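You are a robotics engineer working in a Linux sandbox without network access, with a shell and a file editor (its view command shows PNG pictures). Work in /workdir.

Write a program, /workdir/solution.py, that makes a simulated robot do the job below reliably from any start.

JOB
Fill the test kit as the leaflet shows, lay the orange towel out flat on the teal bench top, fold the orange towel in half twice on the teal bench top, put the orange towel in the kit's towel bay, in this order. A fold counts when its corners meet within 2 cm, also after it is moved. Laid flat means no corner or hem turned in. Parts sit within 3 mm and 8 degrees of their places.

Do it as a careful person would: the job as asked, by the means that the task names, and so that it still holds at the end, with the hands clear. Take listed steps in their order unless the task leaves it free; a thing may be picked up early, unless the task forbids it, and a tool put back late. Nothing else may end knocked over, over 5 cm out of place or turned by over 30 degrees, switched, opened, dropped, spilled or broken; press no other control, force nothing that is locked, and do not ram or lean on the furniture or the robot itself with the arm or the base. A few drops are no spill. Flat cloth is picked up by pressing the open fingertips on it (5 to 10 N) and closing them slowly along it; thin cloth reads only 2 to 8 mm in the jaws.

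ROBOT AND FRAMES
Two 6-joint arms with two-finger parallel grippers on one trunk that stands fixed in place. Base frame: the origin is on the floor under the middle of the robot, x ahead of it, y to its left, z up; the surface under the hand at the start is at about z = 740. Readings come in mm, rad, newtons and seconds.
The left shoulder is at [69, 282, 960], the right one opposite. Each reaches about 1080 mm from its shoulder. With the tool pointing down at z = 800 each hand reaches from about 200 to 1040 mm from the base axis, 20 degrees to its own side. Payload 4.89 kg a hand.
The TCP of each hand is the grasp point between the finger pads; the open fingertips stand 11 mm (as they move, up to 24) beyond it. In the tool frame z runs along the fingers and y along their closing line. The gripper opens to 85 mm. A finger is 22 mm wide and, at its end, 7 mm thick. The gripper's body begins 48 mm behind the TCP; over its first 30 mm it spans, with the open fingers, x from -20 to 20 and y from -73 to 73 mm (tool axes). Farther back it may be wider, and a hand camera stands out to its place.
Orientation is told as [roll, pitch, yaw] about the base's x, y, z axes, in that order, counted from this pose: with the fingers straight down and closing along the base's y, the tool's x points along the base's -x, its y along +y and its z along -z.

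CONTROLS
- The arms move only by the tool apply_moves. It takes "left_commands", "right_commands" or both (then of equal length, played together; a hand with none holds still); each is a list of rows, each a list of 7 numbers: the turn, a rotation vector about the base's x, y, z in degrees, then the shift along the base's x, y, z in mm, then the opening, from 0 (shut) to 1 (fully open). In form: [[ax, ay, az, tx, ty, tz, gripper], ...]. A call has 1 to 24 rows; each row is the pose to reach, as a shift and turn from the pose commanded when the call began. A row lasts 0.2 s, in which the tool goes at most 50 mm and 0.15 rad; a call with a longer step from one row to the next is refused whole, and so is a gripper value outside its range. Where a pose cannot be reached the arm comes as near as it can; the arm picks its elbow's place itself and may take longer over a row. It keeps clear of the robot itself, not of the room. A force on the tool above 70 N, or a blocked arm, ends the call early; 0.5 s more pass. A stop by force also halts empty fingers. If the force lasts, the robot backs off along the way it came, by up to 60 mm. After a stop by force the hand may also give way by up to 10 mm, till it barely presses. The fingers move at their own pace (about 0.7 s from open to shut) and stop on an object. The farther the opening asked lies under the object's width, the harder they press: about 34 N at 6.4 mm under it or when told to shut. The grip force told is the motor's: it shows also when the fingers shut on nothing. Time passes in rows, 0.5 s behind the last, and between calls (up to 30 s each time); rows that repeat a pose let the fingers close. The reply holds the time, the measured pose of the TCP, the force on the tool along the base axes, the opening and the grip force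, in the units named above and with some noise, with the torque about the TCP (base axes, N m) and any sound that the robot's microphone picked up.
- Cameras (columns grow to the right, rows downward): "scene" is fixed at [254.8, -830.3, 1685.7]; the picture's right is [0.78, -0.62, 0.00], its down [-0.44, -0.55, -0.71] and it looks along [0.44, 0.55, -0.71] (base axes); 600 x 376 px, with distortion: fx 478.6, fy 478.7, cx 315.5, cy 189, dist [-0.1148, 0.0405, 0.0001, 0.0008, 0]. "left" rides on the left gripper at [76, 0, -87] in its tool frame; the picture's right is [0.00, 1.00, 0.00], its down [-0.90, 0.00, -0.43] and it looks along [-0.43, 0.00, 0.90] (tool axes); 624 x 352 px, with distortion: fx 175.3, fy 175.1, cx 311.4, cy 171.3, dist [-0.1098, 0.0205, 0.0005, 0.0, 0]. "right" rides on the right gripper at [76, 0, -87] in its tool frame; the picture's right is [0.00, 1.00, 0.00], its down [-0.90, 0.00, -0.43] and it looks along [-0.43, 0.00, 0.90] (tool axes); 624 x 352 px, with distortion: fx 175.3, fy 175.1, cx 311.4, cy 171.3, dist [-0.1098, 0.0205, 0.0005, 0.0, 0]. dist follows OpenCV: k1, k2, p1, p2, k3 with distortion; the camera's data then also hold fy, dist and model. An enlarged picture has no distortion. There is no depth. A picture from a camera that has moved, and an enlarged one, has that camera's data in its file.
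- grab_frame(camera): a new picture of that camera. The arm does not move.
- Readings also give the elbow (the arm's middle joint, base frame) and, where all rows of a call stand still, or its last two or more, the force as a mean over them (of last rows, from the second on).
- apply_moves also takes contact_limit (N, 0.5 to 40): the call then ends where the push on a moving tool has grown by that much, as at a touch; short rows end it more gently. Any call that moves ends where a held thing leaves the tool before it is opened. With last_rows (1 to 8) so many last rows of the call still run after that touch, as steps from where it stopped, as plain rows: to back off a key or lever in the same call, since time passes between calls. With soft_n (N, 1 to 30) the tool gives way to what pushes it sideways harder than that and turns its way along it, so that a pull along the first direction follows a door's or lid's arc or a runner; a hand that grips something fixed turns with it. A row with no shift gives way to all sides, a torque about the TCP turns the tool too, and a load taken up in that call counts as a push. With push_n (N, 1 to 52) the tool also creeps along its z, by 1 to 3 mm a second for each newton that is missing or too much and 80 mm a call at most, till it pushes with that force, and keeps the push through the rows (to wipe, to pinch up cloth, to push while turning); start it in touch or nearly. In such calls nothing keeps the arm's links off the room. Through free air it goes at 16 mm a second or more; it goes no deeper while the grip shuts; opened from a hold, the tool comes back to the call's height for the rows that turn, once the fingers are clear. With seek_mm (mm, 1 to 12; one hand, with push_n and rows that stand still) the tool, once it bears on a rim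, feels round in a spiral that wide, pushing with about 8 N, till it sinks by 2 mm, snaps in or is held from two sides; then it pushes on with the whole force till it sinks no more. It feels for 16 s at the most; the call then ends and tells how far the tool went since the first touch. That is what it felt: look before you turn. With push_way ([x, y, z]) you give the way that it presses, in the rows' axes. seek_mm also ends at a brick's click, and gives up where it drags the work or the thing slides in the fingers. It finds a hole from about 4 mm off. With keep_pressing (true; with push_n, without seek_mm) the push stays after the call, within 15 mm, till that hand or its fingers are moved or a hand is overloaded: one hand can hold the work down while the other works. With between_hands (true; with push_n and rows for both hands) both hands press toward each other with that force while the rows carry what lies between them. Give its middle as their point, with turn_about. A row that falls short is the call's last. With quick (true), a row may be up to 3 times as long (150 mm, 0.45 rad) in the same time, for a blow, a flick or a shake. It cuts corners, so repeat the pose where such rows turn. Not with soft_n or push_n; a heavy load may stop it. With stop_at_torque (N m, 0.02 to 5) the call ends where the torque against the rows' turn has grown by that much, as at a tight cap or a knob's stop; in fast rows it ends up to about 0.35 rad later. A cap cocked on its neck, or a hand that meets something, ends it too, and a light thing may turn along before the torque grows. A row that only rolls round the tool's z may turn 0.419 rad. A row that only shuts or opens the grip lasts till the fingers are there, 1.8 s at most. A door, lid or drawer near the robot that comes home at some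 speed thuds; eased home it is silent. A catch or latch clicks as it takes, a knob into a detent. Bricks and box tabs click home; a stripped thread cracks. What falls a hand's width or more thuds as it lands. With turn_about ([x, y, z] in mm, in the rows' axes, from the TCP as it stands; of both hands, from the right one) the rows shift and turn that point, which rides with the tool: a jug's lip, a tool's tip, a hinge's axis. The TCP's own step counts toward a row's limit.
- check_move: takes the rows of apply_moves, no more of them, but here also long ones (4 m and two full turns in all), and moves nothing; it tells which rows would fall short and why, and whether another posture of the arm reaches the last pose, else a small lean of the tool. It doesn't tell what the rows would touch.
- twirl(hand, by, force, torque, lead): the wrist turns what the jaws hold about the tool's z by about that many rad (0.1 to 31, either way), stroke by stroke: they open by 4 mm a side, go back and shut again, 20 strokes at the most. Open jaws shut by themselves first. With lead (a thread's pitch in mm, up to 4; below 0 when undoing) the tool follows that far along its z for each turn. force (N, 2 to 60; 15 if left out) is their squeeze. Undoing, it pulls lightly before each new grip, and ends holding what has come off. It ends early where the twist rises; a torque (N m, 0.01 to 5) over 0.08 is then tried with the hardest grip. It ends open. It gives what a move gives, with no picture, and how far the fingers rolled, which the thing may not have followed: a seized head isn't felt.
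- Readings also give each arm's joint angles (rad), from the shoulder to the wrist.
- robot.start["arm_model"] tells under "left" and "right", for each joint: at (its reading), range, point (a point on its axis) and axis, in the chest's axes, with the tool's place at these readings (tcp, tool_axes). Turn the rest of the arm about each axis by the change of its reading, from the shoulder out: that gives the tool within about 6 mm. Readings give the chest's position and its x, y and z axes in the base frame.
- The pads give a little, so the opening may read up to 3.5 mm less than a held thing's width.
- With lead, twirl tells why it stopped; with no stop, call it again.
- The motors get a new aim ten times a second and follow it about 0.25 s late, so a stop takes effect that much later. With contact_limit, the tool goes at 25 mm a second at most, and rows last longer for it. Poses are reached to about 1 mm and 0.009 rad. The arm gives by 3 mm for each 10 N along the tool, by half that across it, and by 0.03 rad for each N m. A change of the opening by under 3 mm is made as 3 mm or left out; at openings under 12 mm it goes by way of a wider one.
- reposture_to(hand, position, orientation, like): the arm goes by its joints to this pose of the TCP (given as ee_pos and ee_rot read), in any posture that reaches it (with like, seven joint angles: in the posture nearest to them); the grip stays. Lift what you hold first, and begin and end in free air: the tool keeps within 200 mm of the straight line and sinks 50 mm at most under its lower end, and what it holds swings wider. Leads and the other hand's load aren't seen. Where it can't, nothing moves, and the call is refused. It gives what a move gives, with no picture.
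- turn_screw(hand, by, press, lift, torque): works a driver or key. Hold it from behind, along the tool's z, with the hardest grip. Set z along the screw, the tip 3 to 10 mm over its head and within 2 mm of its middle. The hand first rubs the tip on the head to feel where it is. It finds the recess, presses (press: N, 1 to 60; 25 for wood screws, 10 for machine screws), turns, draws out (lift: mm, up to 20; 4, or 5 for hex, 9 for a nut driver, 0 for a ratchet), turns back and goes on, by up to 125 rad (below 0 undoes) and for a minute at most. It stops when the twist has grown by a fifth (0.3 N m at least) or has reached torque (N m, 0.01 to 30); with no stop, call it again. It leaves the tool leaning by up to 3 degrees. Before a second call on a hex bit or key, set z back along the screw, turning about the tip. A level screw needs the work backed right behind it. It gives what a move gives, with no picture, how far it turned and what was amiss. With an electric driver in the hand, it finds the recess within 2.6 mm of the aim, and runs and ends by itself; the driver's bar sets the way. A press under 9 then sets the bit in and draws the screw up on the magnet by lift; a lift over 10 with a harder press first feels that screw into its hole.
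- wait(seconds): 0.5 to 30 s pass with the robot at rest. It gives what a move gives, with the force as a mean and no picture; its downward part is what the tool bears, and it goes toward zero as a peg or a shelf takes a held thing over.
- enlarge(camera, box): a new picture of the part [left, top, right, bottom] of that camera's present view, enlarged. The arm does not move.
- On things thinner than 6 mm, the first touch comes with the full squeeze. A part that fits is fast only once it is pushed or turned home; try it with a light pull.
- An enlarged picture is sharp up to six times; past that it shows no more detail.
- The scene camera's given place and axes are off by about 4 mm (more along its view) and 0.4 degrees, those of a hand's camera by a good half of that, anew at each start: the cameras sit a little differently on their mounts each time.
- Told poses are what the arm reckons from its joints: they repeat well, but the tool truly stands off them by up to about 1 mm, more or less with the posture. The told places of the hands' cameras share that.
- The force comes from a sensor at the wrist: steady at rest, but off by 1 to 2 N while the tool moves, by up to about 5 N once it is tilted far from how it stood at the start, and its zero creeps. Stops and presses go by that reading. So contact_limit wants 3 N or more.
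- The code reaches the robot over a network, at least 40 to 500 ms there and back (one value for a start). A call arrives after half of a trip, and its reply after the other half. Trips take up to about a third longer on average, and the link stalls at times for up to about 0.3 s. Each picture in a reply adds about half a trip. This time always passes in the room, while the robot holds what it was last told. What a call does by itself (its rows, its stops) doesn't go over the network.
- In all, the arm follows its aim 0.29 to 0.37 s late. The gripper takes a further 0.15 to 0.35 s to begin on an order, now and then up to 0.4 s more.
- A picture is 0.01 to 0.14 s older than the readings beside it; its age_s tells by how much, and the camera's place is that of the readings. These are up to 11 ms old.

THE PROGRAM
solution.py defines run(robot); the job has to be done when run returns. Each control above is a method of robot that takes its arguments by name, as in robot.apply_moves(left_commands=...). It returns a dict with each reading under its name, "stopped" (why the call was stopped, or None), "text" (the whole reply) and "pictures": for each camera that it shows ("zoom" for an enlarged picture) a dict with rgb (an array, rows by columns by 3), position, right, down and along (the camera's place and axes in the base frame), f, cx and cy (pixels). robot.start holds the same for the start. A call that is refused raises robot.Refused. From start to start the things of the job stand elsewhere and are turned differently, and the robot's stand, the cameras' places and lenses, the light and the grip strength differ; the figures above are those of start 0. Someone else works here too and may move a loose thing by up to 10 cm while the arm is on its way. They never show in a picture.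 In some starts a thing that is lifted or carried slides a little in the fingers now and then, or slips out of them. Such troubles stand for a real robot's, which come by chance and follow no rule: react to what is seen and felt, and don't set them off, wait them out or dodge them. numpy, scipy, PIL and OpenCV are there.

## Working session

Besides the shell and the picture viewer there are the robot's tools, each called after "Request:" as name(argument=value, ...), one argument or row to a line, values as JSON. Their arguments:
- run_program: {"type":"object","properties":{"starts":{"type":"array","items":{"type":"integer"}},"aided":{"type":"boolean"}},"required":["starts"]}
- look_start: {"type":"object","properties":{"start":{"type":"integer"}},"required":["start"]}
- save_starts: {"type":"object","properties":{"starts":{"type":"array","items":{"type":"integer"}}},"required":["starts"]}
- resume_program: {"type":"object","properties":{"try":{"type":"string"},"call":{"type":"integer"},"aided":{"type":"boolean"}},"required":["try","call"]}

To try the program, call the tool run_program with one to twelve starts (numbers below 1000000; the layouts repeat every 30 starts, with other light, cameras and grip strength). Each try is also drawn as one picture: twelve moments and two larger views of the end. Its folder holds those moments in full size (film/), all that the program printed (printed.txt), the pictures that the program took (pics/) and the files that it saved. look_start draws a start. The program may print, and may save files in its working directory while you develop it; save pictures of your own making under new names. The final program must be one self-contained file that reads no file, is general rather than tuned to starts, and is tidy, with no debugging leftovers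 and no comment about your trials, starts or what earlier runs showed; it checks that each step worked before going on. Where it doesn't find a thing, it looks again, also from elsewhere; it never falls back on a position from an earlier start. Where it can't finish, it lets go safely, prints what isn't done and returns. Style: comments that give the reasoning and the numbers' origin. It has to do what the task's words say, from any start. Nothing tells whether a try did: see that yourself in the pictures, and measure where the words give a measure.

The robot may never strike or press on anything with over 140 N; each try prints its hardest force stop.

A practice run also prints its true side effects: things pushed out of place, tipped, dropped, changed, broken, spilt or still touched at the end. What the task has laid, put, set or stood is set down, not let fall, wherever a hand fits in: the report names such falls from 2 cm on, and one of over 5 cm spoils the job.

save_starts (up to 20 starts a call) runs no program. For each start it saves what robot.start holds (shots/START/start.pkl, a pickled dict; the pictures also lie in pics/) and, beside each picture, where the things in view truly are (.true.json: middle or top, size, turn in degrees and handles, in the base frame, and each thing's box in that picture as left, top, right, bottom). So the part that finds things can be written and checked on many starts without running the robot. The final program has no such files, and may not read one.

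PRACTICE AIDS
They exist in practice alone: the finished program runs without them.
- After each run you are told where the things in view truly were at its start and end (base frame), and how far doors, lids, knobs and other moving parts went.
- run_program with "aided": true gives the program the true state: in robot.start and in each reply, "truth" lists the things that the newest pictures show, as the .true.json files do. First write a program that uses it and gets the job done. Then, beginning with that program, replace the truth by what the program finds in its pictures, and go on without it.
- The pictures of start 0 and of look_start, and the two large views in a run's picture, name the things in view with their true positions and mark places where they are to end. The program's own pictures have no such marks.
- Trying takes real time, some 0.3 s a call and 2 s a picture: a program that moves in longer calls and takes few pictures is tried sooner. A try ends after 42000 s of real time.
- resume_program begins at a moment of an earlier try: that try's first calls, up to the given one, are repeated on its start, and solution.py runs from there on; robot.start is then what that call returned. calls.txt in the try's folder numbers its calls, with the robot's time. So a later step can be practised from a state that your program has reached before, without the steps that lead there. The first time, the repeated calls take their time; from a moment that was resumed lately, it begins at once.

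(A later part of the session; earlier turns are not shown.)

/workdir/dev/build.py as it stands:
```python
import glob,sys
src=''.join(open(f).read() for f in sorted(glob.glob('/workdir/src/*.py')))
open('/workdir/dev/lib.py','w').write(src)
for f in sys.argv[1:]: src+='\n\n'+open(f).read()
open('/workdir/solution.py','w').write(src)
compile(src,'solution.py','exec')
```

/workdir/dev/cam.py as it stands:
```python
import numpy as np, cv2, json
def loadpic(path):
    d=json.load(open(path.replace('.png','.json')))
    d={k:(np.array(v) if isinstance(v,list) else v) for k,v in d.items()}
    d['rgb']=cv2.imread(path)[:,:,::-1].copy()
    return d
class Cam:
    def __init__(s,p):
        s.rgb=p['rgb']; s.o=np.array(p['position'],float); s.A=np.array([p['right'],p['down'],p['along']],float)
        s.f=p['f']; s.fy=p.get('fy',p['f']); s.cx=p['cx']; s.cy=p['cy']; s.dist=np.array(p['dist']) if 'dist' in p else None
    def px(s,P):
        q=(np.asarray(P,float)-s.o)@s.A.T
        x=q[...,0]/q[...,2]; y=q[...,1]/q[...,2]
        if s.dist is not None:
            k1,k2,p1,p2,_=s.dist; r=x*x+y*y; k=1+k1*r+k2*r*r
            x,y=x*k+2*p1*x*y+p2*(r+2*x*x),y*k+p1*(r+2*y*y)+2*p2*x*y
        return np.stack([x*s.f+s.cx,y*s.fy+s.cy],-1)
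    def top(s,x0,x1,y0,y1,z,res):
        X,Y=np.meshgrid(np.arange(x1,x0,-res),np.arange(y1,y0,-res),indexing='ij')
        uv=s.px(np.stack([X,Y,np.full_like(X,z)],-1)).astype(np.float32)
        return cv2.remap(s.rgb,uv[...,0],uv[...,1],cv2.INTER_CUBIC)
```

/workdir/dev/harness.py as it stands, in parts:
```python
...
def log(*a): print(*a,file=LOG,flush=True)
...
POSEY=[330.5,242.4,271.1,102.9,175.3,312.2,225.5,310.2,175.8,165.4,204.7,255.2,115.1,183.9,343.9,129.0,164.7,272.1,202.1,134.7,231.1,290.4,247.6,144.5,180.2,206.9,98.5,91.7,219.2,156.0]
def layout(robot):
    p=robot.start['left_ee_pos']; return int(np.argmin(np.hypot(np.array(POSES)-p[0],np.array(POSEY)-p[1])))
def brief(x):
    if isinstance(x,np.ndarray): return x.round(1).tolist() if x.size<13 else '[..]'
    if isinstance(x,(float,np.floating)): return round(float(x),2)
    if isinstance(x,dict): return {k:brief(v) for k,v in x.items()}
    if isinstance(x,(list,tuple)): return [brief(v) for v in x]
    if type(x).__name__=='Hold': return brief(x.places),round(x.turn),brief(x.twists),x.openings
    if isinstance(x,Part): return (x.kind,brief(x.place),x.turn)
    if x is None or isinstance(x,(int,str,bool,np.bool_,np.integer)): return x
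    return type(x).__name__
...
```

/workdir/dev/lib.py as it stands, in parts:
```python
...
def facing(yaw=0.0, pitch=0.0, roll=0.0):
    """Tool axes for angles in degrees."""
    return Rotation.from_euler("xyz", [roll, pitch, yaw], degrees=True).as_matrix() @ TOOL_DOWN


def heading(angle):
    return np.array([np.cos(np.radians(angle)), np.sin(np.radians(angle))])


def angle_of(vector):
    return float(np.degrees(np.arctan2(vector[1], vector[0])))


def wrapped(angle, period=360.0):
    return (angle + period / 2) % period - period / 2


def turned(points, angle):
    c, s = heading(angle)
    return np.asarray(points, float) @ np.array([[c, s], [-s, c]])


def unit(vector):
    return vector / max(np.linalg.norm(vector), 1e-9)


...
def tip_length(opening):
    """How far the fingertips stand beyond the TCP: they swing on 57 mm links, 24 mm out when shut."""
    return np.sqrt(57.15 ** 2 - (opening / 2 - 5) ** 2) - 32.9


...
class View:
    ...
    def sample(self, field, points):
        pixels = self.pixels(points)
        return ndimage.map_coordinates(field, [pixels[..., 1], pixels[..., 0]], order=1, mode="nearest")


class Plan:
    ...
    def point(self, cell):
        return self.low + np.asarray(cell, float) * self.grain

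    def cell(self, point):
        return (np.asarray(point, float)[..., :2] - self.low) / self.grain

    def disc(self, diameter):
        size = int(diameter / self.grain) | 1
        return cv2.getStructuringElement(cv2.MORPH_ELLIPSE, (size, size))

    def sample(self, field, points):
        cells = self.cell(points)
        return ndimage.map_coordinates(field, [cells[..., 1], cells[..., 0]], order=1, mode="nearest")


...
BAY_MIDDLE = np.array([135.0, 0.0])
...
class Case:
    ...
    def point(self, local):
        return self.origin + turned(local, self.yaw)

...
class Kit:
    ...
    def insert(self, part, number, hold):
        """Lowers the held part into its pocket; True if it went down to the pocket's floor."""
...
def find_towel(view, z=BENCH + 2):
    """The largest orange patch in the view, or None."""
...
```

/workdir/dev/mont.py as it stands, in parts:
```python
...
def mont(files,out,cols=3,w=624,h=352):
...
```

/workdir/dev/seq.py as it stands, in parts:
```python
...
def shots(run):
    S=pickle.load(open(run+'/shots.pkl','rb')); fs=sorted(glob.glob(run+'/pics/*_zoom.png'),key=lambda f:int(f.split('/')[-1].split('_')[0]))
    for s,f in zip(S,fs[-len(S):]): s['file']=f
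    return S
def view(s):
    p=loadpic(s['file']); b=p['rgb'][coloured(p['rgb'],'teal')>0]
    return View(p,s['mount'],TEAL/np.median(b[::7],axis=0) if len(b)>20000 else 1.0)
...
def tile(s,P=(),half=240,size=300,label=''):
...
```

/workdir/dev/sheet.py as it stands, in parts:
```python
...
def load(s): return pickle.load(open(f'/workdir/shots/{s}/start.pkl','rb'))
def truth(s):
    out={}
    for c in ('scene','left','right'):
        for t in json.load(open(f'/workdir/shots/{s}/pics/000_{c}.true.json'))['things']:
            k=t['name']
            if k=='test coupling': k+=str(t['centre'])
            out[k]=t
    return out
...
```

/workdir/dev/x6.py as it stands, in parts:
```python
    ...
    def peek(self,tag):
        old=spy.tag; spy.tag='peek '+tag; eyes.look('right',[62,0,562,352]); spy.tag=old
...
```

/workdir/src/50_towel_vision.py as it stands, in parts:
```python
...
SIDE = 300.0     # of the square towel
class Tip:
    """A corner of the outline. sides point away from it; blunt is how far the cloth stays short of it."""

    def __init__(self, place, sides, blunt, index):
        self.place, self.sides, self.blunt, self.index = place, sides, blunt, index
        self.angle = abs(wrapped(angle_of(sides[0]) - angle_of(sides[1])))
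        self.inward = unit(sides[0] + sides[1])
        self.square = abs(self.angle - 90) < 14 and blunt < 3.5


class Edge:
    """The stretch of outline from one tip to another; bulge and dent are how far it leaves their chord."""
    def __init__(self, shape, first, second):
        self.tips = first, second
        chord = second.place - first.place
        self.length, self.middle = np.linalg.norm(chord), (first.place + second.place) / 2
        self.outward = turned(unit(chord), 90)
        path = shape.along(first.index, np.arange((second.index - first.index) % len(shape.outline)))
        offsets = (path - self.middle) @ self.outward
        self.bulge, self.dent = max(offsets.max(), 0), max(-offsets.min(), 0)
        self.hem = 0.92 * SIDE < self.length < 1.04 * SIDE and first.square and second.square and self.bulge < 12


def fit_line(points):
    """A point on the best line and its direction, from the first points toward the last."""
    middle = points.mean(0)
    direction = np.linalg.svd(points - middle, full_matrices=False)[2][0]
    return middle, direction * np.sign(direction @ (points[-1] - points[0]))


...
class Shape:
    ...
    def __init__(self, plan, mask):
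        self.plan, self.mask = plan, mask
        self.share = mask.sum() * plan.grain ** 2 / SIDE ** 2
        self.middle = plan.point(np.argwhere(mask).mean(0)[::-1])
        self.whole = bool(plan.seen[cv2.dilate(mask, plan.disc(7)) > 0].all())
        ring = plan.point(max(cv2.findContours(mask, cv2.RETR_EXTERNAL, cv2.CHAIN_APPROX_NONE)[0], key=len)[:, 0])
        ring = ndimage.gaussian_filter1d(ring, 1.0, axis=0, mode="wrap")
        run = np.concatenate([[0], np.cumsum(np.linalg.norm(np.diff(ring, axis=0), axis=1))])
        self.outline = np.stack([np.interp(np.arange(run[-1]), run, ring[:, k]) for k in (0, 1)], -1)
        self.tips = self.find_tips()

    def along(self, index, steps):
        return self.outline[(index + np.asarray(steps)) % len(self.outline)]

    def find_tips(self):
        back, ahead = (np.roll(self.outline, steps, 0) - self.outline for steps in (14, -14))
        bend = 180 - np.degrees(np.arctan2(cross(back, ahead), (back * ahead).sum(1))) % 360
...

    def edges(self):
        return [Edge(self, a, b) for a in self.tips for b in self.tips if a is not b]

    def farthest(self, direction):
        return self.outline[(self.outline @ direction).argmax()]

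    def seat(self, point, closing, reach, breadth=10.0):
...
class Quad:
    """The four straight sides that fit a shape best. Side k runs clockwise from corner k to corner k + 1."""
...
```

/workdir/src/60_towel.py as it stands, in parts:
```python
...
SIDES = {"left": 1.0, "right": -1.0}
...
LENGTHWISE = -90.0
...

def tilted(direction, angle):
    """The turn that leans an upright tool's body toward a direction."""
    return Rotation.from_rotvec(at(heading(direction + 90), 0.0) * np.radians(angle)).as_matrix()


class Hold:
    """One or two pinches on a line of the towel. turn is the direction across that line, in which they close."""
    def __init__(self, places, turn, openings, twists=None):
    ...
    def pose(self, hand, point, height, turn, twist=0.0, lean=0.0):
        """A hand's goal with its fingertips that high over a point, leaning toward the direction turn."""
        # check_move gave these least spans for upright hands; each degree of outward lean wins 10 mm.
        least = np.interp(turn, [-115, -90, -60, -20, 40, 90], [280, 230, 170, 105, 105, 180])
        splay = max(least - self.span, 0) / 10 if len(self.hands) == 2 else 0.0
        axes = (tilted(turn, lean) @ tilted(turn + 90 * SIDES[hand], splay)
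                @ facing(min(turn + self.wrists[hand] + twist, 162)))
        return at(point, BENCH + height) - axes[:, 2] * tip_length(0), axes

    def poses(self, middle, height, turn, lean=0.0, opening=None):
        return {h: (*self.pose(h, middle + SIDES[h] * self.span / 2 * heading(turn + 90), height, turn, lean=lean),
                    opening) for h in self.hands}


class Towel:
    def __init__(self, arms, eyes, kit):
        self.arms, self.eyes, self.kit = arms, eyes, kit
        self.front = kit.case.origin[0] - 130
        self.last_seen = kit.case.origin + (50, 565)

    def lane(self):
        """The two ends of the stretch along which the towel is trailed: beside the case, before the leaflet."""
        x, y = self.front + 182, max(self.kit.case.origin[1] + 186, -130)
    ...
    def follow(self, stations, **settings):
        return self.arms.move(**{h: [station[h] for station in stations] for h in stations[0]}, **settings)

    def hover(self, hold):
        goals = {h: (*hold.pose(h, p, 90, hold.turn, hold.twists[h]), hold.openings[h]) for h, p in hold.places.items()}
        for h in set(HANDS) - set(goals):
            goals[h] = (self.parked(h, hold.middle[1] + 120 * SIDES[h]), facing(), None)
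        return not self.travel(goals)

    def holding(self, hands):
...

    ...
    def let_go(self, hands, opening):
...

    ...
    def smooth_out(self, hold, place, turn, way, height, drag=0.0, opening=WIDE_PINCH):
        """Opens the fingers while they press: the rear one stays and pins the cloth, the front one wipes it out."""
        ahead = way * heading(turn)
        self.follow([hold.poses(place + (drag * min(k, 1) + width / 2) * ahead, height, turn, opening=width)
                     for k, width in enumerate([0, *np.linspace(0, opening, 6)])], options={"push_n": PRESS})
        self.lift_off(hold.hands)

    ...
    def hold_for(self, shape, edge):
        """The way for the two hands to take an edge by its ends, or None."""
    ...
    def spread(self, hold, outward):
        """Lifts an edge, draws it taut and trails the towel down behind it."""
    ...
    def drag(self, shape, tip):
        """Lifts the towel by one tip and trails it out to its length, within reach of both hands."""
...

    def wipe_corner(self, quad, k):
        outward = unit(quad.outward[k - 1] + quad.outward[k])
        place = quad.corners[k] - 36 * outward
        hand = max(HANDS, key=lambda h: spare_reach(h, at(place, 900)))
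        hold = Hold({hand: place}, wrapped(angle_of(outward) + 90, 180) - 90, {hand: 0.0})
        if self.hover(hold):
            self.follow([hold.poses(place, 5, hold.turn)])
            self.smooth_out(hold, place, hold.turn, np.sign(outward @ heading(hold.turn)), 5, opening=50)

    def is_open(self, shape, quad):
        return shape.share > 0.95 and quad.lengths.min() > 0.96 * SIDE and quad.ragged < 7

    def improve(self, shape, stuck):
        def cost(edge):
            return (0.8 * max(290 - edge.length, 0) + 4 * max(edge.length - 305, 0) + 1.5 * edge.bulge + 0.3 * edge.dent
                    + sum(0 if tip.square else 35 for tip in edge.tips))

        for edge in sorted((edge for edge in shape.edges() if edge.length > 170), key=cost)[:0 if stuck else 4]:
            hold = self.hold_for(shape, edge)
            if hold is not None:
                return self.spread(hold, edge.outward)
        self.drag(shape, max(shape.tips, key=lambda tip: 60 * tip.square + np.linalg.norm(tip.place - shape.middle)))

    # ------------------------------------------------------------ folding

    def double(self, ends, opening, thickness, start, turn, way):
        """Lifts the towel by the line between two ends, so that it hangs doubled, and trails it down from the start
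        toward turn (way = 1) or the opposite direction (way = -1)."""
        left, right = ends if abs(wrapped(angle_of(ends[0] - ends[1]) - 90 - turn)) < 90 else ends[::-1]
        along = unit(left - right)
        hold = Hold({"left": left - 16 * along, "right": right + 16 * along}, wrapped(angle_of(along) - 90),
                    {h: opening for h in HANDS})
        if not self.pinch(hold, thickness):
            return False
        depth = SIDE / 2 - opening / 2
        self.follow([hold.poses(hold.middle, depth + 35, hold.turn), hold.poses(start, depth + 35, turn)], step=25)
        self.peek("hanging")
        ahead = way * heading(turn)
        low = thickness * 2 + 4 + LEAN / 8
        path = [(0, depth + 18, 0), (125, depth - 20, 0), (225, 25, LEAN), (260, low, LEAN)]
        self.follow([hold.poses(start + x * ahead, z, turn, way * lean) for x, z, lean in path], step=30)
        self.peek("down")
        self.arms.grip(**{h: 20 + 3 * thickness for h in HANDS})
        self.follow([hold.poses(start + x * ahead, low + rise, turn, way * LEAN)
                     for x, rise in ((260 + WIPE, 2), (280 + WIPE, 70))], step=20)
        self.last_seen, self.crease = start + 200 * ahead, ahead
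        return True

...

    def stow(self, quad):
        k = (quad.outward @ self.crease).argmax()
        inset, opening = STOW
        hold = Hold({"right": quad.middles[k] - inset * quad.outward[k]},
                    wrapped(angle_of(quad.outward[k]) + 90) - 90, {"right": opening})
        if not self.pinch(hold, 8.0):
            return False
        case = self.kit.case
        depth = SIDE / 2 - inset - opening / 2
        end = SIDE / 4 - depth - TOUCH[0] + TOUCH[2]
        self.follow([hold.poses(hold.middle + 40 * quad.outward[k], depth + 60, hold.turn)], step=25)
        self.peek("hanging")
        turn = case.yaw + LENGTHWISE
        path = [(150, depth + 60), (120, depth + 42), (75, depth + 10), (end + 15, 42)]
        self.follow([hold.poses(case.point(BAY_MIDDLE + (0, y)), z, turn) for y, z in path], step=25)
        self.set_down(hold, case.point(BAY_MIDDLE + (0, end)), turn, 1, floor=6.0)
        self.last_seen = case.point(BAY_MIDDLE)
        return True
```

View /workdir/out/a.png

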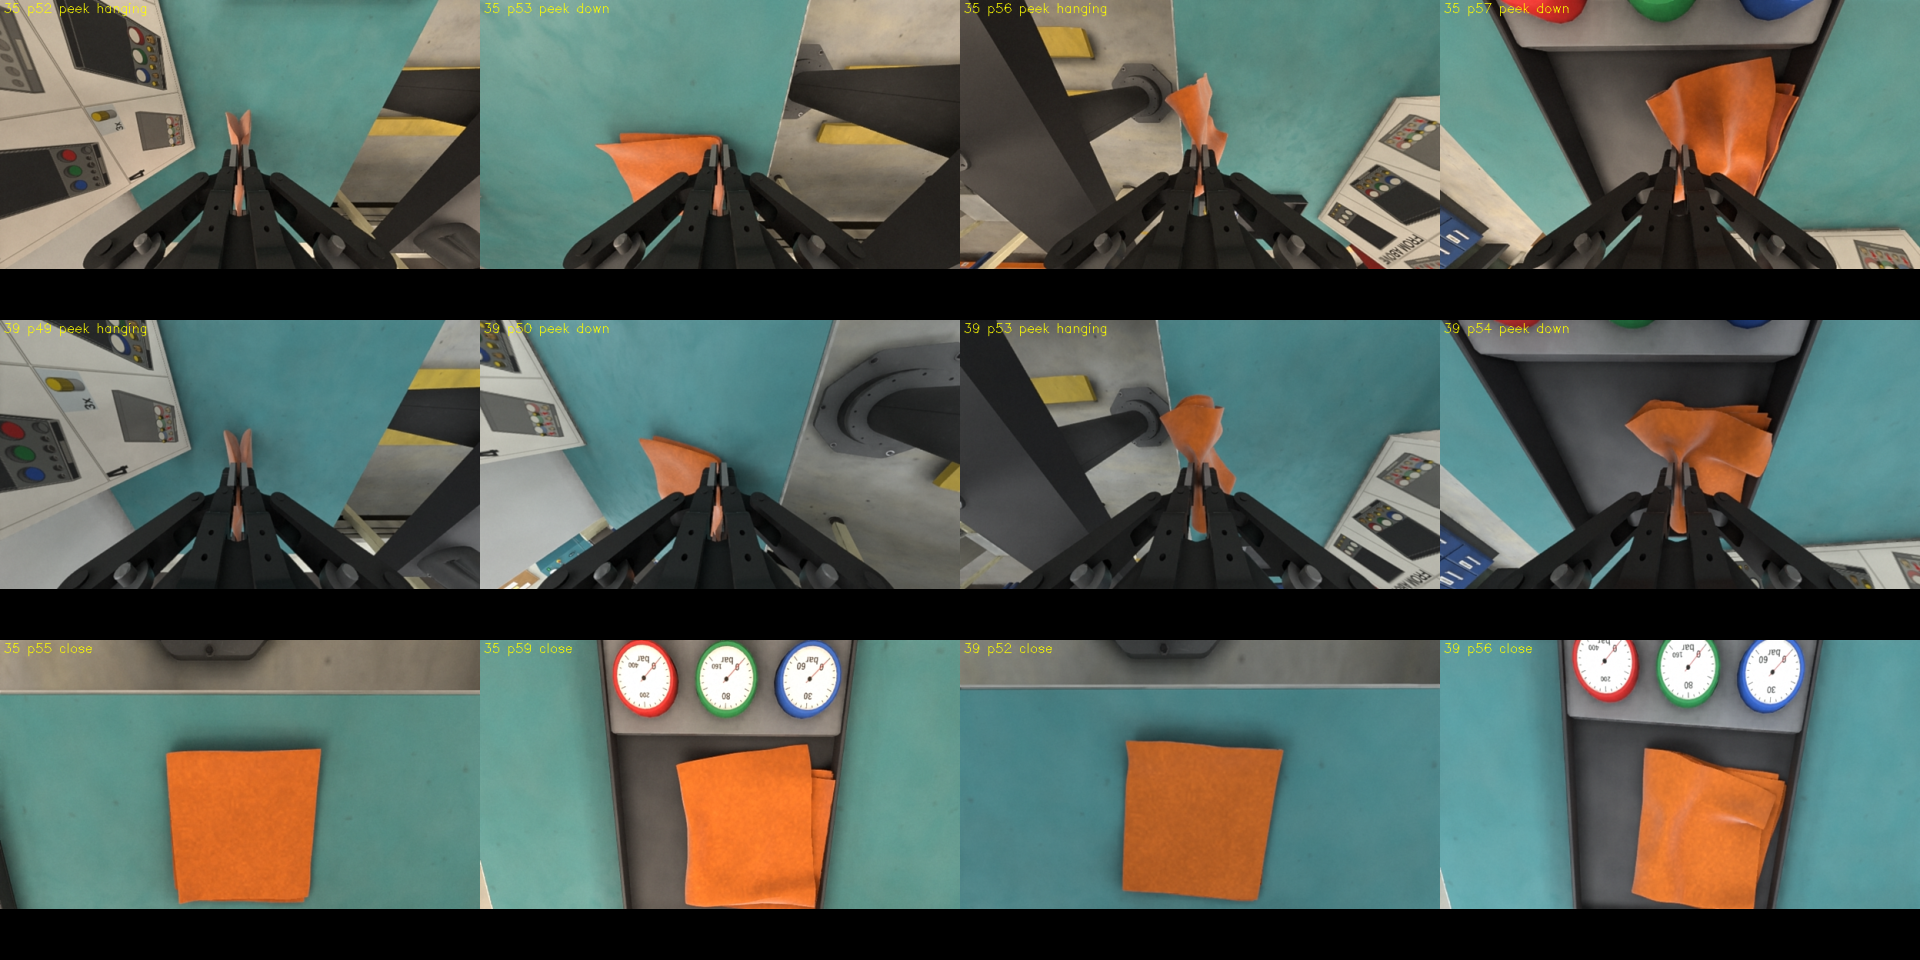

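```bash
cd /workdir && grep -E 'pic(3[2-9]|4[0-4]) ' runs/017_start32/log.txt | cut -c1-140; for s in 31 35 38 39 40 32 34; do echo == $s $(grep -m1 variant runs/017_start$s/log.txt | cut -c1-60); awk '/^first_fold [A-Z]/,/^second_fold [A-Z]/' runs/017_start$s/log.txt | grep -E 'push_n|pic|share' | tail -5 | cut -c1-150 | sed -n '1p;3p;4p'; done; python3 - <<'E'
import pickle
s=pickle.load(open('shots/0/start.pkl','rb'))
for h in ('left','right'):
    m=s['arm_model'][h]; print(h,{k:v for k,v in m.items() if k!='joints'} if isinstance(m,dict) else m)
    for j in m.get('joints',[]): print(j)
E
```

```text
  #131 pic32 right [[646, 65, 1026], [635, 68, 796], [403, 106, 843], [439, 70, 994]] open 0.14 top 1069.0
  #134 pic33 right [[641, 241, 740], [667, 5, 741], [373, 39, 742], [451, 218, 741]] open 0.74 top 774.0
  #138 pic34 right [[647, 249, 741], [672, 19, 741], [379, 46, 743], [444, 264, 741]] open 0.86 top 762.0
  #145 pic35 right [[664, 53, 790], [684, 54, 1044], [385, 50, 1024], [390, 36, 809]] open 0.09 top 1062.0
  #148 pic36 right [[682, 108, 745], [681, -121, 751], [388, -137, 741], [426, 72, 741]] open 0.83 top 769.0
  #152 pic37 right [[686, 92, 745], [677, -176, 742], [387, -188, 741], [429, 62, 741]] open 0.97 top 761.0
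  #159 pic38 right [[671, 51, 795], [671, 54, 1054], [383, 42, 1027], [398, 29, 813]] open 0.11 top 1072.0
  #162 pic39 right [[676, 113, 745], [668, -119, 760], [388, -135, 741], [420, 72, 741]] open 0.85 top 778.0
  #166 pic40 right [[682, 100, 745], [674, -168, 741], [385, -186, 741], [424, 65, 741]] open 0.98 top 760.0
  #173 pic41 right [[679, 51, 796], [686, 54, 1054], [389, 46, 1029], [402, 40, 812]] open 0.09 top 1072.0
  #176 pic42 right [[685, 113, 745], [683, -121, 759], [389, -136, 741], [429, 73, 741]] open 0.85 top 777.0
  #180 pic43 right [[682, 107, 745], [680, -163, 741], [390, -185, 741], [425, 66, 741]] open 0.98 top 759.0
  #190 pic44 right [[708, 86, 745], [706, -210, 741], [413, -206, 743], [451, 46, 741]] open 0.98 top 748.0
== 31 variant 9 (18, 0, 22) 7 lean 25 wipe 10 fold 50.0 54.0 stow
  #166 pic40 right [[639, 249, 770], [342, 247, 769], [338, 257, 772], [634, 250, 771]] open 0.09 top 917.0
  #172 pic42 right [[639, 128, 741], [342, 128, 741], [338, 131, 747], [634, 131, 742]] open 0.5 top 756.0
share 0.494 sides [146. 298. 150. 296.] blunt [2.7 0.5 0.5 2.8] ragged 2.7 front 306 [([340.0, -17.0], 90, 1.2), ([339.0, 132.0], 86, 2.0), ([637.0, 1
== 35 variant 0 (18, 0, 22) 4 lean 0 wipe 40 fold 50.0 54.0 stow (
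  #203 pic48 right [[733, 279, 772], [734, 273, 769], [439, 268, 770], [440, 283, 769]] open 0.1 top 917.0
  #209 pic50 right [[731, 146, 743], [732, 146, 741], [438, 140, 741], [438, 144, 744]] open 0.52 top 750.0
share 0.492 sides [148. 295. 148. 297.] blunt [4.6 0.2 1.6 2.1] ragged 1.3 front 407 [([440.0, -5.0], 90, 2.3), ([440.0, 143.0], 92, 1.2), ([734.0, 14
== 38 variant 9 (18, 0, 22) 7 lean 25 wipe 10 fold 50.0 54.0 stow
  #193 pic47 right [[435, 288, 772], [443, 297, 774], [736, 278, 771], [733, 275, 768]] open 0.1 top 917.0
  #199 pic49 right [[438, 146, 741], [441, 144, 746], [736, 148, 742], [733, 146, 741]] open 0.51 top 759.0
share 0.487 sides [295. 150. 298. 145.] blunt [ 4.3  3.4  0.3 10.4] ragged 4.7 front 405 [([438.0, 15.0], 117, 1.6), ([439.0, 146.0], 96, 1.4), ([736.
== 39 variant 3 (18, 0, 22) 4 lean 25 wipe 10 fold 50.0 70.0 stow
  #190 pic45 right [[736, 281, 770], [731, 274, 770], [437, 272, 772], [441, 280, 770]] open 0.09 top 918.0
  #196 pic47 right [[736, 145, 743], [731, 141, 741], [439, 140, 741], [440, 145, 744]] open 0.51 top 754.0
share 0.502 sides [150. 298. 149. 299.] blunt [3.2 1.4 1.  2.7] ragged 2.5 front 404 [([435.0, -5.0], 86, 1.9), ([438.0, 144.0], 94, 1.4), ([734.0, 14
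== 40 variant 9 (18, 0, 22) 7 lean 25 wipe 10 fold 50.0 54.0 stow
  #189 pic45 right [[737, 273, 772], [731, 272, 771], [443, 252, 776], [440, 271, 770]] open 0.12 top 918.0
  #195 pic47 right [[737, 149, 742], [731, 146, 741], [440, 143, 741], [440, 151, 744]] open 0.51 top 754.0
share 0.497 sides [297. 150. 297. 149.] blunt [3.4 2.  1.4 0.7] ragged 1.7 front 407 [([437.0, 3.0], 90, 1.6), ([440.0, 149.0], 95, 1.2), ([736.0, 148
== 32 variant 2 (10, 18, 14) 4 lean 0 wipe 40 fold 50.0 70.0 stow
  #196 pic45 right [[687, 245, 770], [686, 242, 771], [391, 226, 772], [402, 229, 778]] open 0.1 top 917.0
  #202 pic47 right [[688, 105, 746], [685, 102, 742], [393, 101, 741], [394, 105, 742]] open 0.51 top 757.0
share 0.493 sides [149. 296. 147. 297.] blunt [4.1 1.7 0.8 4.4] ragged 3.6 front 354 [([389.0, -41.0], 91, 1.8), ([393.0, 107.0], 99, 2.8), ([687.0, 1
== 34 variant 8 (10, 18, 14) 7 lean 0 wipe 40 fold 50.0 54.0 stow
  #191 pic45 right [[599, 249, 774], [585, 235, 769], [288, 226, 769], [305, 233, 749]] open 0.1 top 917.0
  #197 pic47 right [[587, 107, 741], [573, 105, 741], [277, 71, 741], [290, 97, 742]] open 0.53 top 759.0
share 0.503 sides [149. 295. 149. 310.] blunt [ 5.4  0.3  1.1 14.4] ragged 11.6 front 254 [([292.0, -59.0], 82, 3.7), ([279.0, 60.0], 138, 0.4), ([291
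left {'at': [-0.06859, 0.39951, 0.0, 1.46538, 1.86506, 1.57184, -0.06946], 'range': [[-2.96706, 2.96706], [-1.65806, 1.95477], [0.0, 0.0], [0.03491, 2.86234], [-1.15192, 4.76475], [-2.96706, 2.96706], [-3.05433, 3.05433]], 'point': [[60.0, 420.0, 0.0], [69.5, 282.3, 0.0], [69.5, 282.3, 0.0], [225.4, 424.3, 391.5], [599.7, 450.0, 277.9], [608.4, 323.3, 277.9], [708.2, 330.3, 177.9]], 'axis': [[0.0, 0.0, -1.0], [-0.0685, 0.9977, 0.0], [0.0, 0.0, 0.0], [-0.0685, 0.9977, 0.0], [0.0685, -0.9977, 0.0], [0.9977, 0.0685, 0.0003], [-0.0002, -0.0011, 1.0]], 'slides': [False, False, False, False, False, False, False], 'tcp': [708.2, 330.4, 35.9], 'tool_axes': [[-1.0, 0.0009, -0.0002], [0.0009, 1.0, 0.0011], [0.0002, 0.0011, -1.0]]}
right {'at': [0.05114, 0.24696, 0.0, 1.46171, 1.70903, 1.5708, 0.05096], 'range': [[-2.96706, 2.96706], [-1.65806, 1.95477], [0.0, 0.0], [0.03491, 2.86234], [-1.15192, 4.76475], [-2.96706, 2.96706], [-3.05433, 3.05433]], 'point': [[60.0, -420.0, 0.0], [52.9, -282.2, 0.0], [52.9, -282.2, 0.0], [163.4, -407.7, 412.1], [551.2, -387.8, 358.2], [544.7, -261.0, 358.2], [644.6, -255.9, 258.2]], 'axis': [[0.0, 0.0, 1.0], [-0.0511, 0.9987, 0.0], [0.0, 0.0, 0.0], [-0.0511, 0.9987, 0.0], [0.0511, -0.9987, 0.0], [-0.9987, -0.0511, -0.0002], [0.0002, 0.0001, -1.0]], 'slides': [False, False, False, False, False, False, False], 'tcp': [644.6, -255.9, 116.2], 'tool_axes': [[-1.0, -0.0001, -0.0002], [-0.0001, 1.0, 0.0001], [0.0002, 0.0001, -1.0]]}
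```

```bash
cd /workdir
cat dev/t9.py dev/sheet.py dev/mock.py; python3 - <<'E'
import sys,pickle; sys.path.insert(0,'dev')
from sheet import *
T={}
for s in range(30):
    t=truth(s); 
    if s==0: print([x['name'] for x in t] if isinstance(t,list) else list(t))
for s in (30,31,35):
    S=pickle.load(open(f'runs/017_start{s}/shots.pkl','rb'))
    print(s,[(x['name'],x.get('middle') or x.get('top')) for x in S[0]['truth'] if 'case' in x['name'] or 'kit' in x['name'] or 'bench' in x['name']][:4])
    t=truth(s-30); t=t if isinstance(t,list) else list(t.values())
    print([(x['name'],x.get('middle') or x.get('top')) for x in t if 'case' in x['name'] or 'kit' in x['name'] or 'bench' in x['name']][:4])
E
```

```text
import sys; sys.path.insert(0,'/workdir/dev')
from seq import *
ims=[]
class K: case=Case((0,0),0)
for run in sorted(glob.glob('runs/012_*'))+sorted(glob.glob('runs/013_*')):
    S=shots(run)
    idx=[i for i,s in enumerate(S) if s['tag']=='observe']
    if not idx: continue
    s=S[idx[0]]; sh=find_towel(view(s)); T=Towel(None,None,K); got=[]
    T.spread=lambda hold,o: got.append((hold.places,f'{hold.turn:.0f} {hold.span:.0f} {hold.room():.0f}')); T.drag=lambda sh,t: got.append(({'left':t.place},'drag'))
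    T.improve(sh,False)
    ims.append(tile(s,[got[0][0]],half=150,size=260,label=run.split('start')[-1]+' '+got[0][1]))
mont(ims,'/workdir/out/a.png',6,260,260)
import pickle, json, numpy as np, cv2, sys
from PIL import Image
def load(s): return pickle.load(open(f'/workdir/shots/{s}/start.pkl','rb'))
def truth(s):
    out={}
    for c in ('scene','left','right'):
        for t in json.load(open(f'/workdir/shots/{s}/pics/000_{c}.true.json'))['things']:
            k=t['name']
            if k=='test coupling': k+=str(t['centre'])
            out[k]=t
    return out
if __name__=='__main__':
    for g in range(3):
        ims=[]
        for s in range(g*10,g*10+10):
            im=load(s)['pictures']['scene']['rgb'].copy()
            cv2.putText(im,str(s),(5,25),0,0.8,(255,255,0),2)
            ims.append(cv2.resize(im,(600,376)))
        ims+= [np.zeros_like(ims[0])]*2
        Image.fromarray(np.vstack([np.hstack(ims[i*3:i*3+3]) for i in range(4)])).save(f'/workdir/out/sheet{g}.png')
    for s in range(30):
        t=truth(s); d=load(s)
        print(s, 'L',d['left_ee_pos'],'R',d['right_ee_pos'], 'cam',d['pictures']['scene']['position'], d['pictures']['scene']['f'], d['pictures']['left']['f'])
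        for k in ['teal bench top','test kit case',"kit's towel bay",'test kit leaflet','orange towel']:
            if k in t: print('    ',k,{a:b for a,b in t[k].items() if a not in('name','box','tilt')})
        print('    ',[ (k[:8],v['centre'][:2],v['size'][0]) for k,v in t.items() if 'gauge' in k or 'adapt' in k or 'coupl' in k], [k for k in t if not any(w in k for w in ('gauge','adapt','coupl','towel','kit','bench'))])
"""kinematic mock: python3 dev/mock.py  (runs solution.py in /tmp/mock)"""
import os,sys,runpy,numpy as np,cv2,pickle
from scipy.spatial.transform import Rotation as R
D=np.diag([-1.,1,-1])
class Refused(Exception): pass
class Mock:
    Refused=Refused
    def __init__(s,states,start=3):
        s.start=pickle.load(open(f'/workdir/shots/{start}/start.pkl','rb')); s.t=0; s.states=states; s.k=0
        s.p={h:np.array(s.start[h+'_ee_pos'],float) for h in('left','right')}; s.a={h:D.copy() for h in s.p}; s.w={h:85. for h in s.p}; s.held=False
    def rep(s,st=None):
        r={'t':round(s.t,1),'stopped':st,'text':''}
        for h in s.p:
            r[h+'_ee_pos']=s.p[h].round(1).tolist(); r[h+'_ee_rot']=R.from_matrix(s.a[h]@D.T).as_euler('xyz').tolist(); r[h+'_force']=[0,0,0]; r[h+'_torque']=[0,0,0]
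            r[h+'_grip_width']=max(s.w[h],3.0); r[h+'_grip_force']=30 if s.w[h]<3 else 0
        return r
    def apply_moves(s,**k):
        st=None; n=set()
        for h in s.p:
            rows=k.get(h+'_commands')
            if rows is None: continue
            rows=np.array(rows,float); n.add(len(rows)); assert 1<=len(rows)<=24 and len(n)==1 and np.isfinite(rows).all()
            prev=np.zeros(7)
            for r in rows:
                turn=(R.from_rotvec(r[:3],degrees=True)*R.from_rotvec(prev[:3],degrees=True).inv()).magnitude(); d=np.linalg.norm(r[3:6]-prev[3:6])
                if d>50 or turn>(0.419 if d==0 else 0.15): raise Refused(f'{h} {d} {turn}')
                prev=r
            if 'contact_limit' in k and len(rows)>8: prev=rows[5]; st='force'
            s.p[h]=s.p[h]+prev[3:6]; s.a[h]=R.from_rotvec(prev[:3],degrees=True).as_matrix()@s.a[h]; s.w[h]=prev[6]*85
            if 'push_n' in k: s.p[h][2]=764
            if s.p[h][2]<750: print('LOW',h,s.p[h])
        held=min(s.w.values())<2
        if k.get('push_n')==4: s.k+=1
        if s.held and not held: s.k=min(s.k+1,len(s.states)-1)
        s.held=held; s.t+=0.2*n.pop()+0.7
        return s.rep(st)
    def wait(s,seconds): return s.rep()
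    def enlarge(s,camera,box):
        A=s.a[camera]; o=s.p[camera]+A@[76,0,-87]; ax=np.array([[0,1,0],[-.903,0,-.43],[-.43,0,.903]])@A.T
        z=624/(box[2]-box[0]); f=175.3*z; cx=(311.4-box[0])*z; cy=(171.3-box[1])*z; H=int((box[3]-box[1])*z)
        u,v=np.meshgrid(np.arange(624),np.arange(H)); rays=np.stack([(u-cx)/f,(v-cy)/f,np.ones(u.shape)],-1)@ax
        P=(o+rays*((742-o[2])/np.minimum(rays[...,2],-1e-3))[...,None])[...,:2].astype(np.float32)
        world=np.full((1600,1400,3),120,np.uint8); world[800-710:800+470,410:1090]=(78,130,128)
        poly=np.array(s.states[s.k],float); cv2.fillPoly(world,[(poly+(0,800)).astype(np.int32)],(205,100,30))
        im=cv2.remap(world,P[...,0],P[...,1]+800,cv2.INTER_LINEAR)
        tr=[{'name':'orange towel','own_corners':np.c_[poly[:4],[741]*4].tolist(),'lies_open':1,'top_z':742}]
        return {'truth':tr,'pictures':{'zoom':dict(rgb=im,position=o,right=ax[0],down=ax[1],along=ax[2],f=f,cx=cx,cy=cy)}}
STATES=[[(480,80),(700,70),(720,190),(470,200)],[(400,-120),(630,-120),(630,180),(400,180)],[(440,-120),(740,-120),(740,180),(440,180)],
        [(440,-120),(590,-120),(590,180),(440,180)],[(440,-120),(590,-120),(590,30),(440,30)],[(600,-515),(740,-515),(740,-375),(600,-375)]]
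os.makedirs('/tmp/mock',exist_ok=True); os.chdir('/tmp/mock')
for start in map(int,sys.argv[1:] or [3]):
    g=runpy.run_path('/workdir/solution.py'); g=g['run'].__globals__
    def cal(self,*a,**k): self.case=g['Case']((536.5,-445),0)
    g['Kit'].calibrate=cal; g['Kit'].fill=cal; g['Kit'].locate_case=cal; g['Kit'].check=lambda s:None
    m=Mock(STATES,start); g['run'](m); print('mock time',round(m.t),'state',m.k)
    if os.path.exists('log.txt'): os.system('grep -A14 Traceback log.txt')
['blue test gauge', 'green test gauge', 'red test gauge', 'small test adapter', 'test coupling[500.0, -47.0, 758.0]', 'medium test adapter', 'test coupling[682.0, -179.0, 758.0]', 'large test adapter', 'test coupling[589.0, -114.0, 758.0]', 'orange towel', 'teal bench top', "kit's towel bay", 'test kit leaflet', 'test kit case']
30 [('teal bench top', [700.0, -20.0, 740.0]), ("kit's towel bay", [622.0, -345.0, 744.0]), ('test kit case', None)]
[('teal bench top', [700.0, -20.0, 740.0]), ("kit's towel bay", [622.0, -345.0, 744.0]), ('test kit leaflet', None), ('test kit case', None)]
31 [('teal bench top', [650.0, 30.0, 740.0]), ("kit's towel bay", [572.0, -295.0, 744.0]), ('test kit case', None), ('test kit leaflet', None)]
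[('teal bench top', [650.0, 30.0, 740.0]), ("kit's towel bay", [572.0, -295.0, 744.0]), ('test kit leaflet', None), ('test kit case', None)]
35 [('teal bench top', [750.0, 30.0, 740.0]), ("kit's towel bay", [672.0, -295.0, 744.0]), ('test kit case', None)]
[('teal bench top', [750.0, 30.0, 740.0]), ("kit's towel bay", [672.0, -295.0, 744.0]), ('test kit case', None), ('test kit leaflet', None)]
```

```bash
cd /workdir && python3 - <<'E'
import sys,re; sys.path.insert(0,'dev')
from sheet import *
tab=[]
for s in range(30):
    t=truth(s); tab.append({k:v['centre'][:2] for k,v in t.items() if 'gauge' in k or 'adapter' in k})
names=sorted(tab[0]); 
rows=[[[int(x) for x in t.get(n,[0,0])] for n in names] for t in tab]
src=open('dev/harness.py').read()
a=src.index('POSES='); b=src.index('def brief')
src=src[:a]+f"NAMES={names}\nTABLE=np.array({str(rows).replace(' ','')})\n"+'''def layout(robot):
    seen={t['name']:t['centre'][:2] for t in robot.start.get('truth',[]) if t['name'] in NAMES}
    return int(np.argmax(sum((np.linalg.norm(TABLE[:,NAMES.index(n)]-p,axis=1)<6)*1 for n,p in seen.items())+np.zeros(30)))
'''+src[b:]
open('dev/harness.py','w').write(src)
E
cat > dev/states.py <<'E'
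import sys; sys.path.insert(0,'/workdir/dev')
from seq import *
def states(pats):
    out=[]
    for run in sorted(sum([glob.glob('/workdir/runs/'+p) for p in pats],[])):
        try: S=shots(run)
        except Exception: continue
        end=min([i for i,s in enumerate(S) if s['tag']=='close']+[len(S)+1])
        for i,s in enumerate(S):
            if s['tag']=='observe' and i<end-1 and (i+1>=len(S) or S[i+1]['tag']!='observe'): out.append((run.split('start')[-1]+f' p{i}',s))
    return out
E
cat > /tmp/r.py <<'E'
import sys; sys.path.insert(0,'/workdir/dev')
from states import *
ims=[]
for name,s in states(['017_start33','017_start36','017_start37','017_start32']):
    sh=find_towel(view(s))
    if sh.share<0.45: continue
    m=cv2.erode(sh.mask,sh.plan.disc(7)).astype(np.float32)
    L=np.log(sh.plan.rgb.astype(np.float32).sum(-1)+10)
    B=ndimage.gaussian_filter(L*m,2.0)/np.maximum(ndimage.gaussian_filter(m,2.0),1e-3)
    g=np.hypot(*np.gradient(B))*100*m
    c=sh.plan.cell(sh.middle).astype(int); cut=lambda a:a[c[1]-190:c[1]+190,c[0]-190:c[0]+190][::-1]
    ims+= [np.ascontiguousarray(cut(sh.plan.rgb)[...,::-1]),cv2.applyColorMap(np.clip(cut(g)*128,0,255).astype(np.uint8),cv2.COLORMAP_JET)]
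mont(ims[:24],'/workdir/out/a.png',8,230,230)
E
python3 /tmp/r.py
```

```text
(no output)
```

View /workdir/out/a.png

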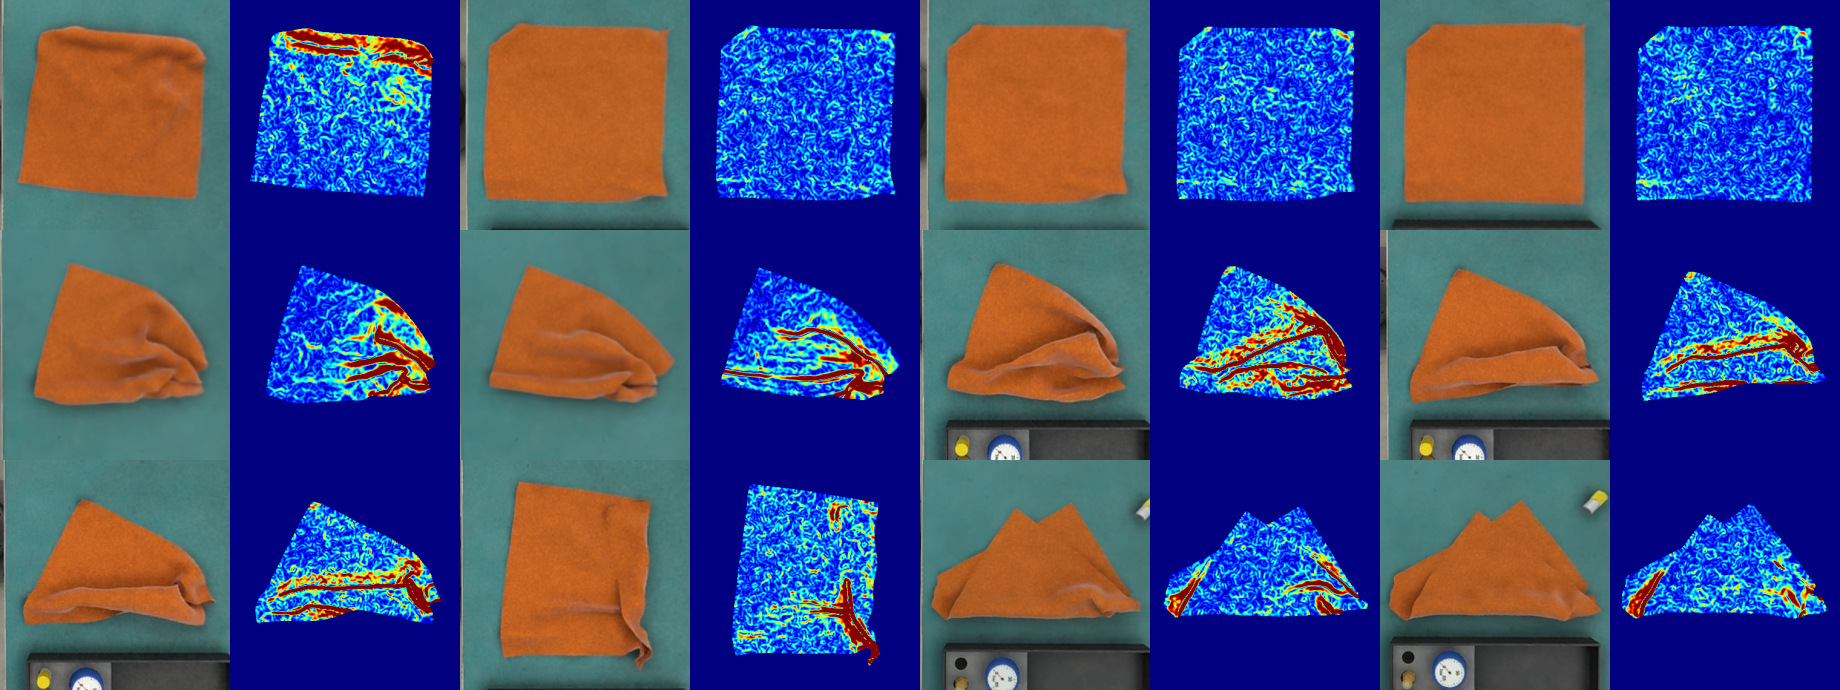

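```bash
cd /workdir && python3 - <<'E'
s=open('src/50_towel_vision.py').read()
s=s.replace('''    def __init__(self, place, sides, blunt, index):
        self.place, self.sides, self.blunt, self.index = place, sides, blunt, index
        self.angle = abs(wrapped(angle_of(sides[0]) - angle_of(sides[1])))
        self.inward = unit(sides[0] + sides[1])
        self.square = abs(self.angle - 90) < 14 and blunt < 3.5
''','''    def __init__(self, place, sides, blunt, index, real=True):
        self.place, self.sides, self.blunt, self.index, self.real = place, sides, blunt, index, real
        self.angle = abs(wrapped(angle_of(sides[0]) - angle_of(sides[1])))
        self.square = abs(self.angle - 90) < 14 and blunt < 3.5
''')
s=s.replace('''        self.hem = 0.92 * SIDE < self.length < 1.04 * SIDE and first.square and second.square and self.bulge < 12
''','')
s=s.replace('''        self.tips = self.find_tips()
''','''        self.tips = self.find_tips()
        # Flat terry changes its brightness by under 1 % a mm; creases do by 2 % and more.
        inner = cv2.erode(mask, plan.disc(7)).astype(np.float32)
        shade = cv2.GaussianBlur(np.log(plan.rgb.sum(-1, dtype=np.float32) + 10) * inner, (0, 0), 2)
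        shade /= np.maximum(cv2.GaussianBlur(inner, (0, 0), 2), 1e-3)
        self.creases = ((np.hypot(*np.gradient(shade)) * inner > 0.015) | (mask == 0)).astype(np.float32)
''')
s=s.replace('''    def edges(self):
        return [Edge(self, a, b) for a in self.tips for b in self.tips if a is not b]

    def farthest(self, direction):
        return self.outline[(self.outline @ direction).argmax()]
''','''    def roughness(self, place, closing):
        """The share of the strip that a pinch gathers there which is creased or bare."""
        lengthwise, crosswise = np.meshgrid(np.arange(-28, 29, 2), np.arange(-8, 9, 2))
        strip = place + turned(np.stack([lengthwise, crosswise], -1), closing)
        return float(self.plan.sample(self.creases, strip).mean())

    def hem_end(self, corner, way):
        """The farthest place, going one way from a corner, up to which the outline may be a single smooth hem."""
        free = min((way * (tip.index - corner.index) - 1) % len(self.outline) for tip in self.tips)
        for length in range(min(free - 15, 280), 175, -10):
            direction = fit_line(self.along(corner.index, way * np.arange(length - 40, length)))[1]
            place, inward = self.along(corner.index, way * length), turned(direction, -90 * way)
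            if self.roughness(place - 15 * direction + 37 * inward, angle_of(inward)) < 0.04:
                return Tip(place, [-direction, inward], 0.0, corner.index + way * length, real=False)
        return None

    def edges(self):
        pairs = [(a, b) for a in self.tips for b in self.tips if a is not b]
        pairs += [(tip, self.hem_end(tip, way))[::way] for tip in self.tips if tip.square for way in (1, -1)]
        return [Edge(self, a, b) for a, b in pairs if a and b]
''')
open('src/50_towel_vision.py','w').write(s)

s=open('src/60_towel.py').read()
s=s.replace('''def tilted(direction''','''def most_yaw(hand, point):
    """The wrist turns 175 degrees from the arm's own plane, which passes 134 mm outside of the tool."""
    offset = point[:2] - (60.0, 420.0 * SIDES[hand])
    return min(angle_of(offset) + SIDES[hand] * np.degrees(np.arcsin(134 / np.linalg.norm(offset))) + 168, 162)


def tilted(direction''')
s=s.replace("facing(min(turn + self.wrists[hand] + twist, 162))","facing(min(turn + self.wrists[hand] + twist, most_yaw(hand, point)))")
s=s.replace('''        self.last_seen = kit.case.origin + (50, 565)
''','''        self.last_seen = kit.case.origin + (50, 565)
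        self.leading = np.zeros(2)      # the way in which the towel was last trailed
        self.chance = np.random.default_rng(0)
''')
s=s.replace('''        ahead = way * heading(turn)
        low = floor + 3''','''        ahead = self.leading = way * heading(turn)
        low = floor + 3''')
a=s.index('    def wipe_corner'); b=s.index('    # ------------------------------------------------------------ folding')
s=s[:a]+'''    def is_open(self, shape, quad):
        return (shape.share > 0.92 and quad.lengths.min() > 0.955 * SIDE and quad.lengths.max() < 1.04 * SIDE
                and quad.ragged < 7 and quad.blunt.max() < 6)

    def improve(self, shape, idle):
        """Takes the likeliest hem. The longer nothing has improved, the more is left to chance."""
        choices = []
        for edge in shape.edges():
            hold = self.hold_for(shape, edge) if edge.length > 170 else None
            if hold is None:
                continue
            cost = 0.8 * max(290 - edge.length, 0) + 4 * max(edge.length - 305, 0) + 1.5 * edge.bulge + 0.3 * edge.dent
            cost += sum(35 * (not tip.square) + 20 * (not tip.real) for tip in edge.tips)
            cost += sum(min(300 * shape.roughness(p, hold.turn + hold.twists[h]), 50) for h, p in hold.places.items())
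            # What trailed has hung free and is likely to be a hem; the edge that led was bunched in the fingers.
            cost += 30 * edge.outward @ self.leading + self.chance.uniform(0, 50 * idle)
            choices.append((cost, hold, edge.outward))
        if choices:
            self.spread(*min(choices, key=lambda choice: choice[0])[1:])
        else:
            self.drag(shape, max(shape.tips, key=lambda tip: 60 * tip.square + self.chance.uniform(0, 50 * idle)
                                 + np.linalg.norm(tip.place - shape.middle)))

'''+s[b:]
s=s.replace("self.last_seen, self.crease = start + 200 * ahead, ahead","self.last_seen, self.leading = start + 200 * ahead, ahead")
a=s.index('    def stow(self, quad)')
s=s[:a]+'''    def gather(self, quad):
        """Takes all layers by the last crease: one finger pins them, the other pushes the crease up to it."""
        k = (quad.outward @ self.leading).argmax()
        outward = quad.outward[k]
        depth, outer, tilt = GRASP
        pin, opening = quad.middles[k] - depth * outward, depth - outer
        hold = Hold({"right": pin + opening / 2 * outward}, wrapped(angle_of(outward) + 90) - 90, {"right": opening})
        if not self.hover(hold):
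            return None
        height = 11 + tip_length(opening) - tip_length(0)
        stations = [hold.poses(pin + width / 2 * outward, height, hold.turn, tilt, width)
                    for width in np.linspace(opening, 0, int(opening / 4.5) + 1)]
        self.follow(stations[:1])
        self.follow(stations, options={"push_n": 8})
        self.follow([hold.poses(pin + 8 * outward, 26, hold.turn, opening=0)], step=12)
        if self.holding(["right"]):
            return hold
        self.let_go(["right"], opening)
        return None

    def stow(self, quad, middle=None, turn=LENGTHWISE, floor=0.0):
        hold = self.gather(quad)
        if hold is None:
            return False
        if middle is None:
            middle, turn, floor = self.kit.case.point(BAY_MIDDLE), self.kit.case.yaw + LENGTHWISE, 4.0
        ahead = self.leading = heading(turn)
        tail = SIDE / 2 - GRASP[0] - 3
        end = tail - SIDE / 4 + self.arms.width("right") / 2
        self.follow([hold.poses(hold.middle + 40 * heading(hold.turn), tail + 50, hold.turn)], step=25)
        self.peek("hanging")
        lean, rise, press = RELEASE
        low = floor + 7 + rise + abs(lean) / 8
        path = [(-190, tail + 50, 0), (-130, tail + (8 if floor else -5), 0), (-40, tail - 20, 0),
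                (end - 25, max(floor + 32, low), lean), (end, low, lean)]
        self.follow([hold.poses(middle + x * ahead, z, turn, a) for x, z, a in path], step=25)
        self.peek("down")
        if press:
            self.smooth_out(hold, middle + (end - 5) * ahead, turn, 1, low, opening=GRASP[0] + 10)
        else:
            self.follow([hold.poses(middle + (end + 10) * ahead, low, turn, lean, 40)])
            self.follow([hold.poses(middle + (end + 12 + lean) * ahead, low + 60, turn, lean)], step=20)
        self.last_seen = middle
        return True
'''
open('src/60_towel.py','w').write(s)
E
python3 dev/build.py; cat > dev/t10.py <<'E'
import sys; sys.path.insert(0,'/workdir/dev')
from states import *
ims=[]
class K: case=Case((0,0),0)
lo,hi=float(sys.argv[1]),float(sys.argv[2])
for name,s in states(sys.argv[3:]):
    sh=find_towel(view(s))
    if sh is None or not lo<sh.share<hi: continue
    T=Towel(None,None,K); got=[]
    if T.is_open(sh,Quad(sh)): name+=' OPEN'
    T.spread=lambda hold,o: got.append((hold.places,f'{hold.turn:.0f} {hold.span:.0f}')); T.drag=lambda sh,t: got.append(({'left':t.place},'drag'))
    T.improve(sh,0)
    ims.append(tile(s,[got[0][0]],half=190,size=215,label=name+' '+got[0][1]))
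print(len(ims)); mont(ims[:45],'/workdir/out/a.png',9,215,215)
E
python3 dev/t10.py 0.42 0.92 '017_*' '013_*'
```

```text
37
```

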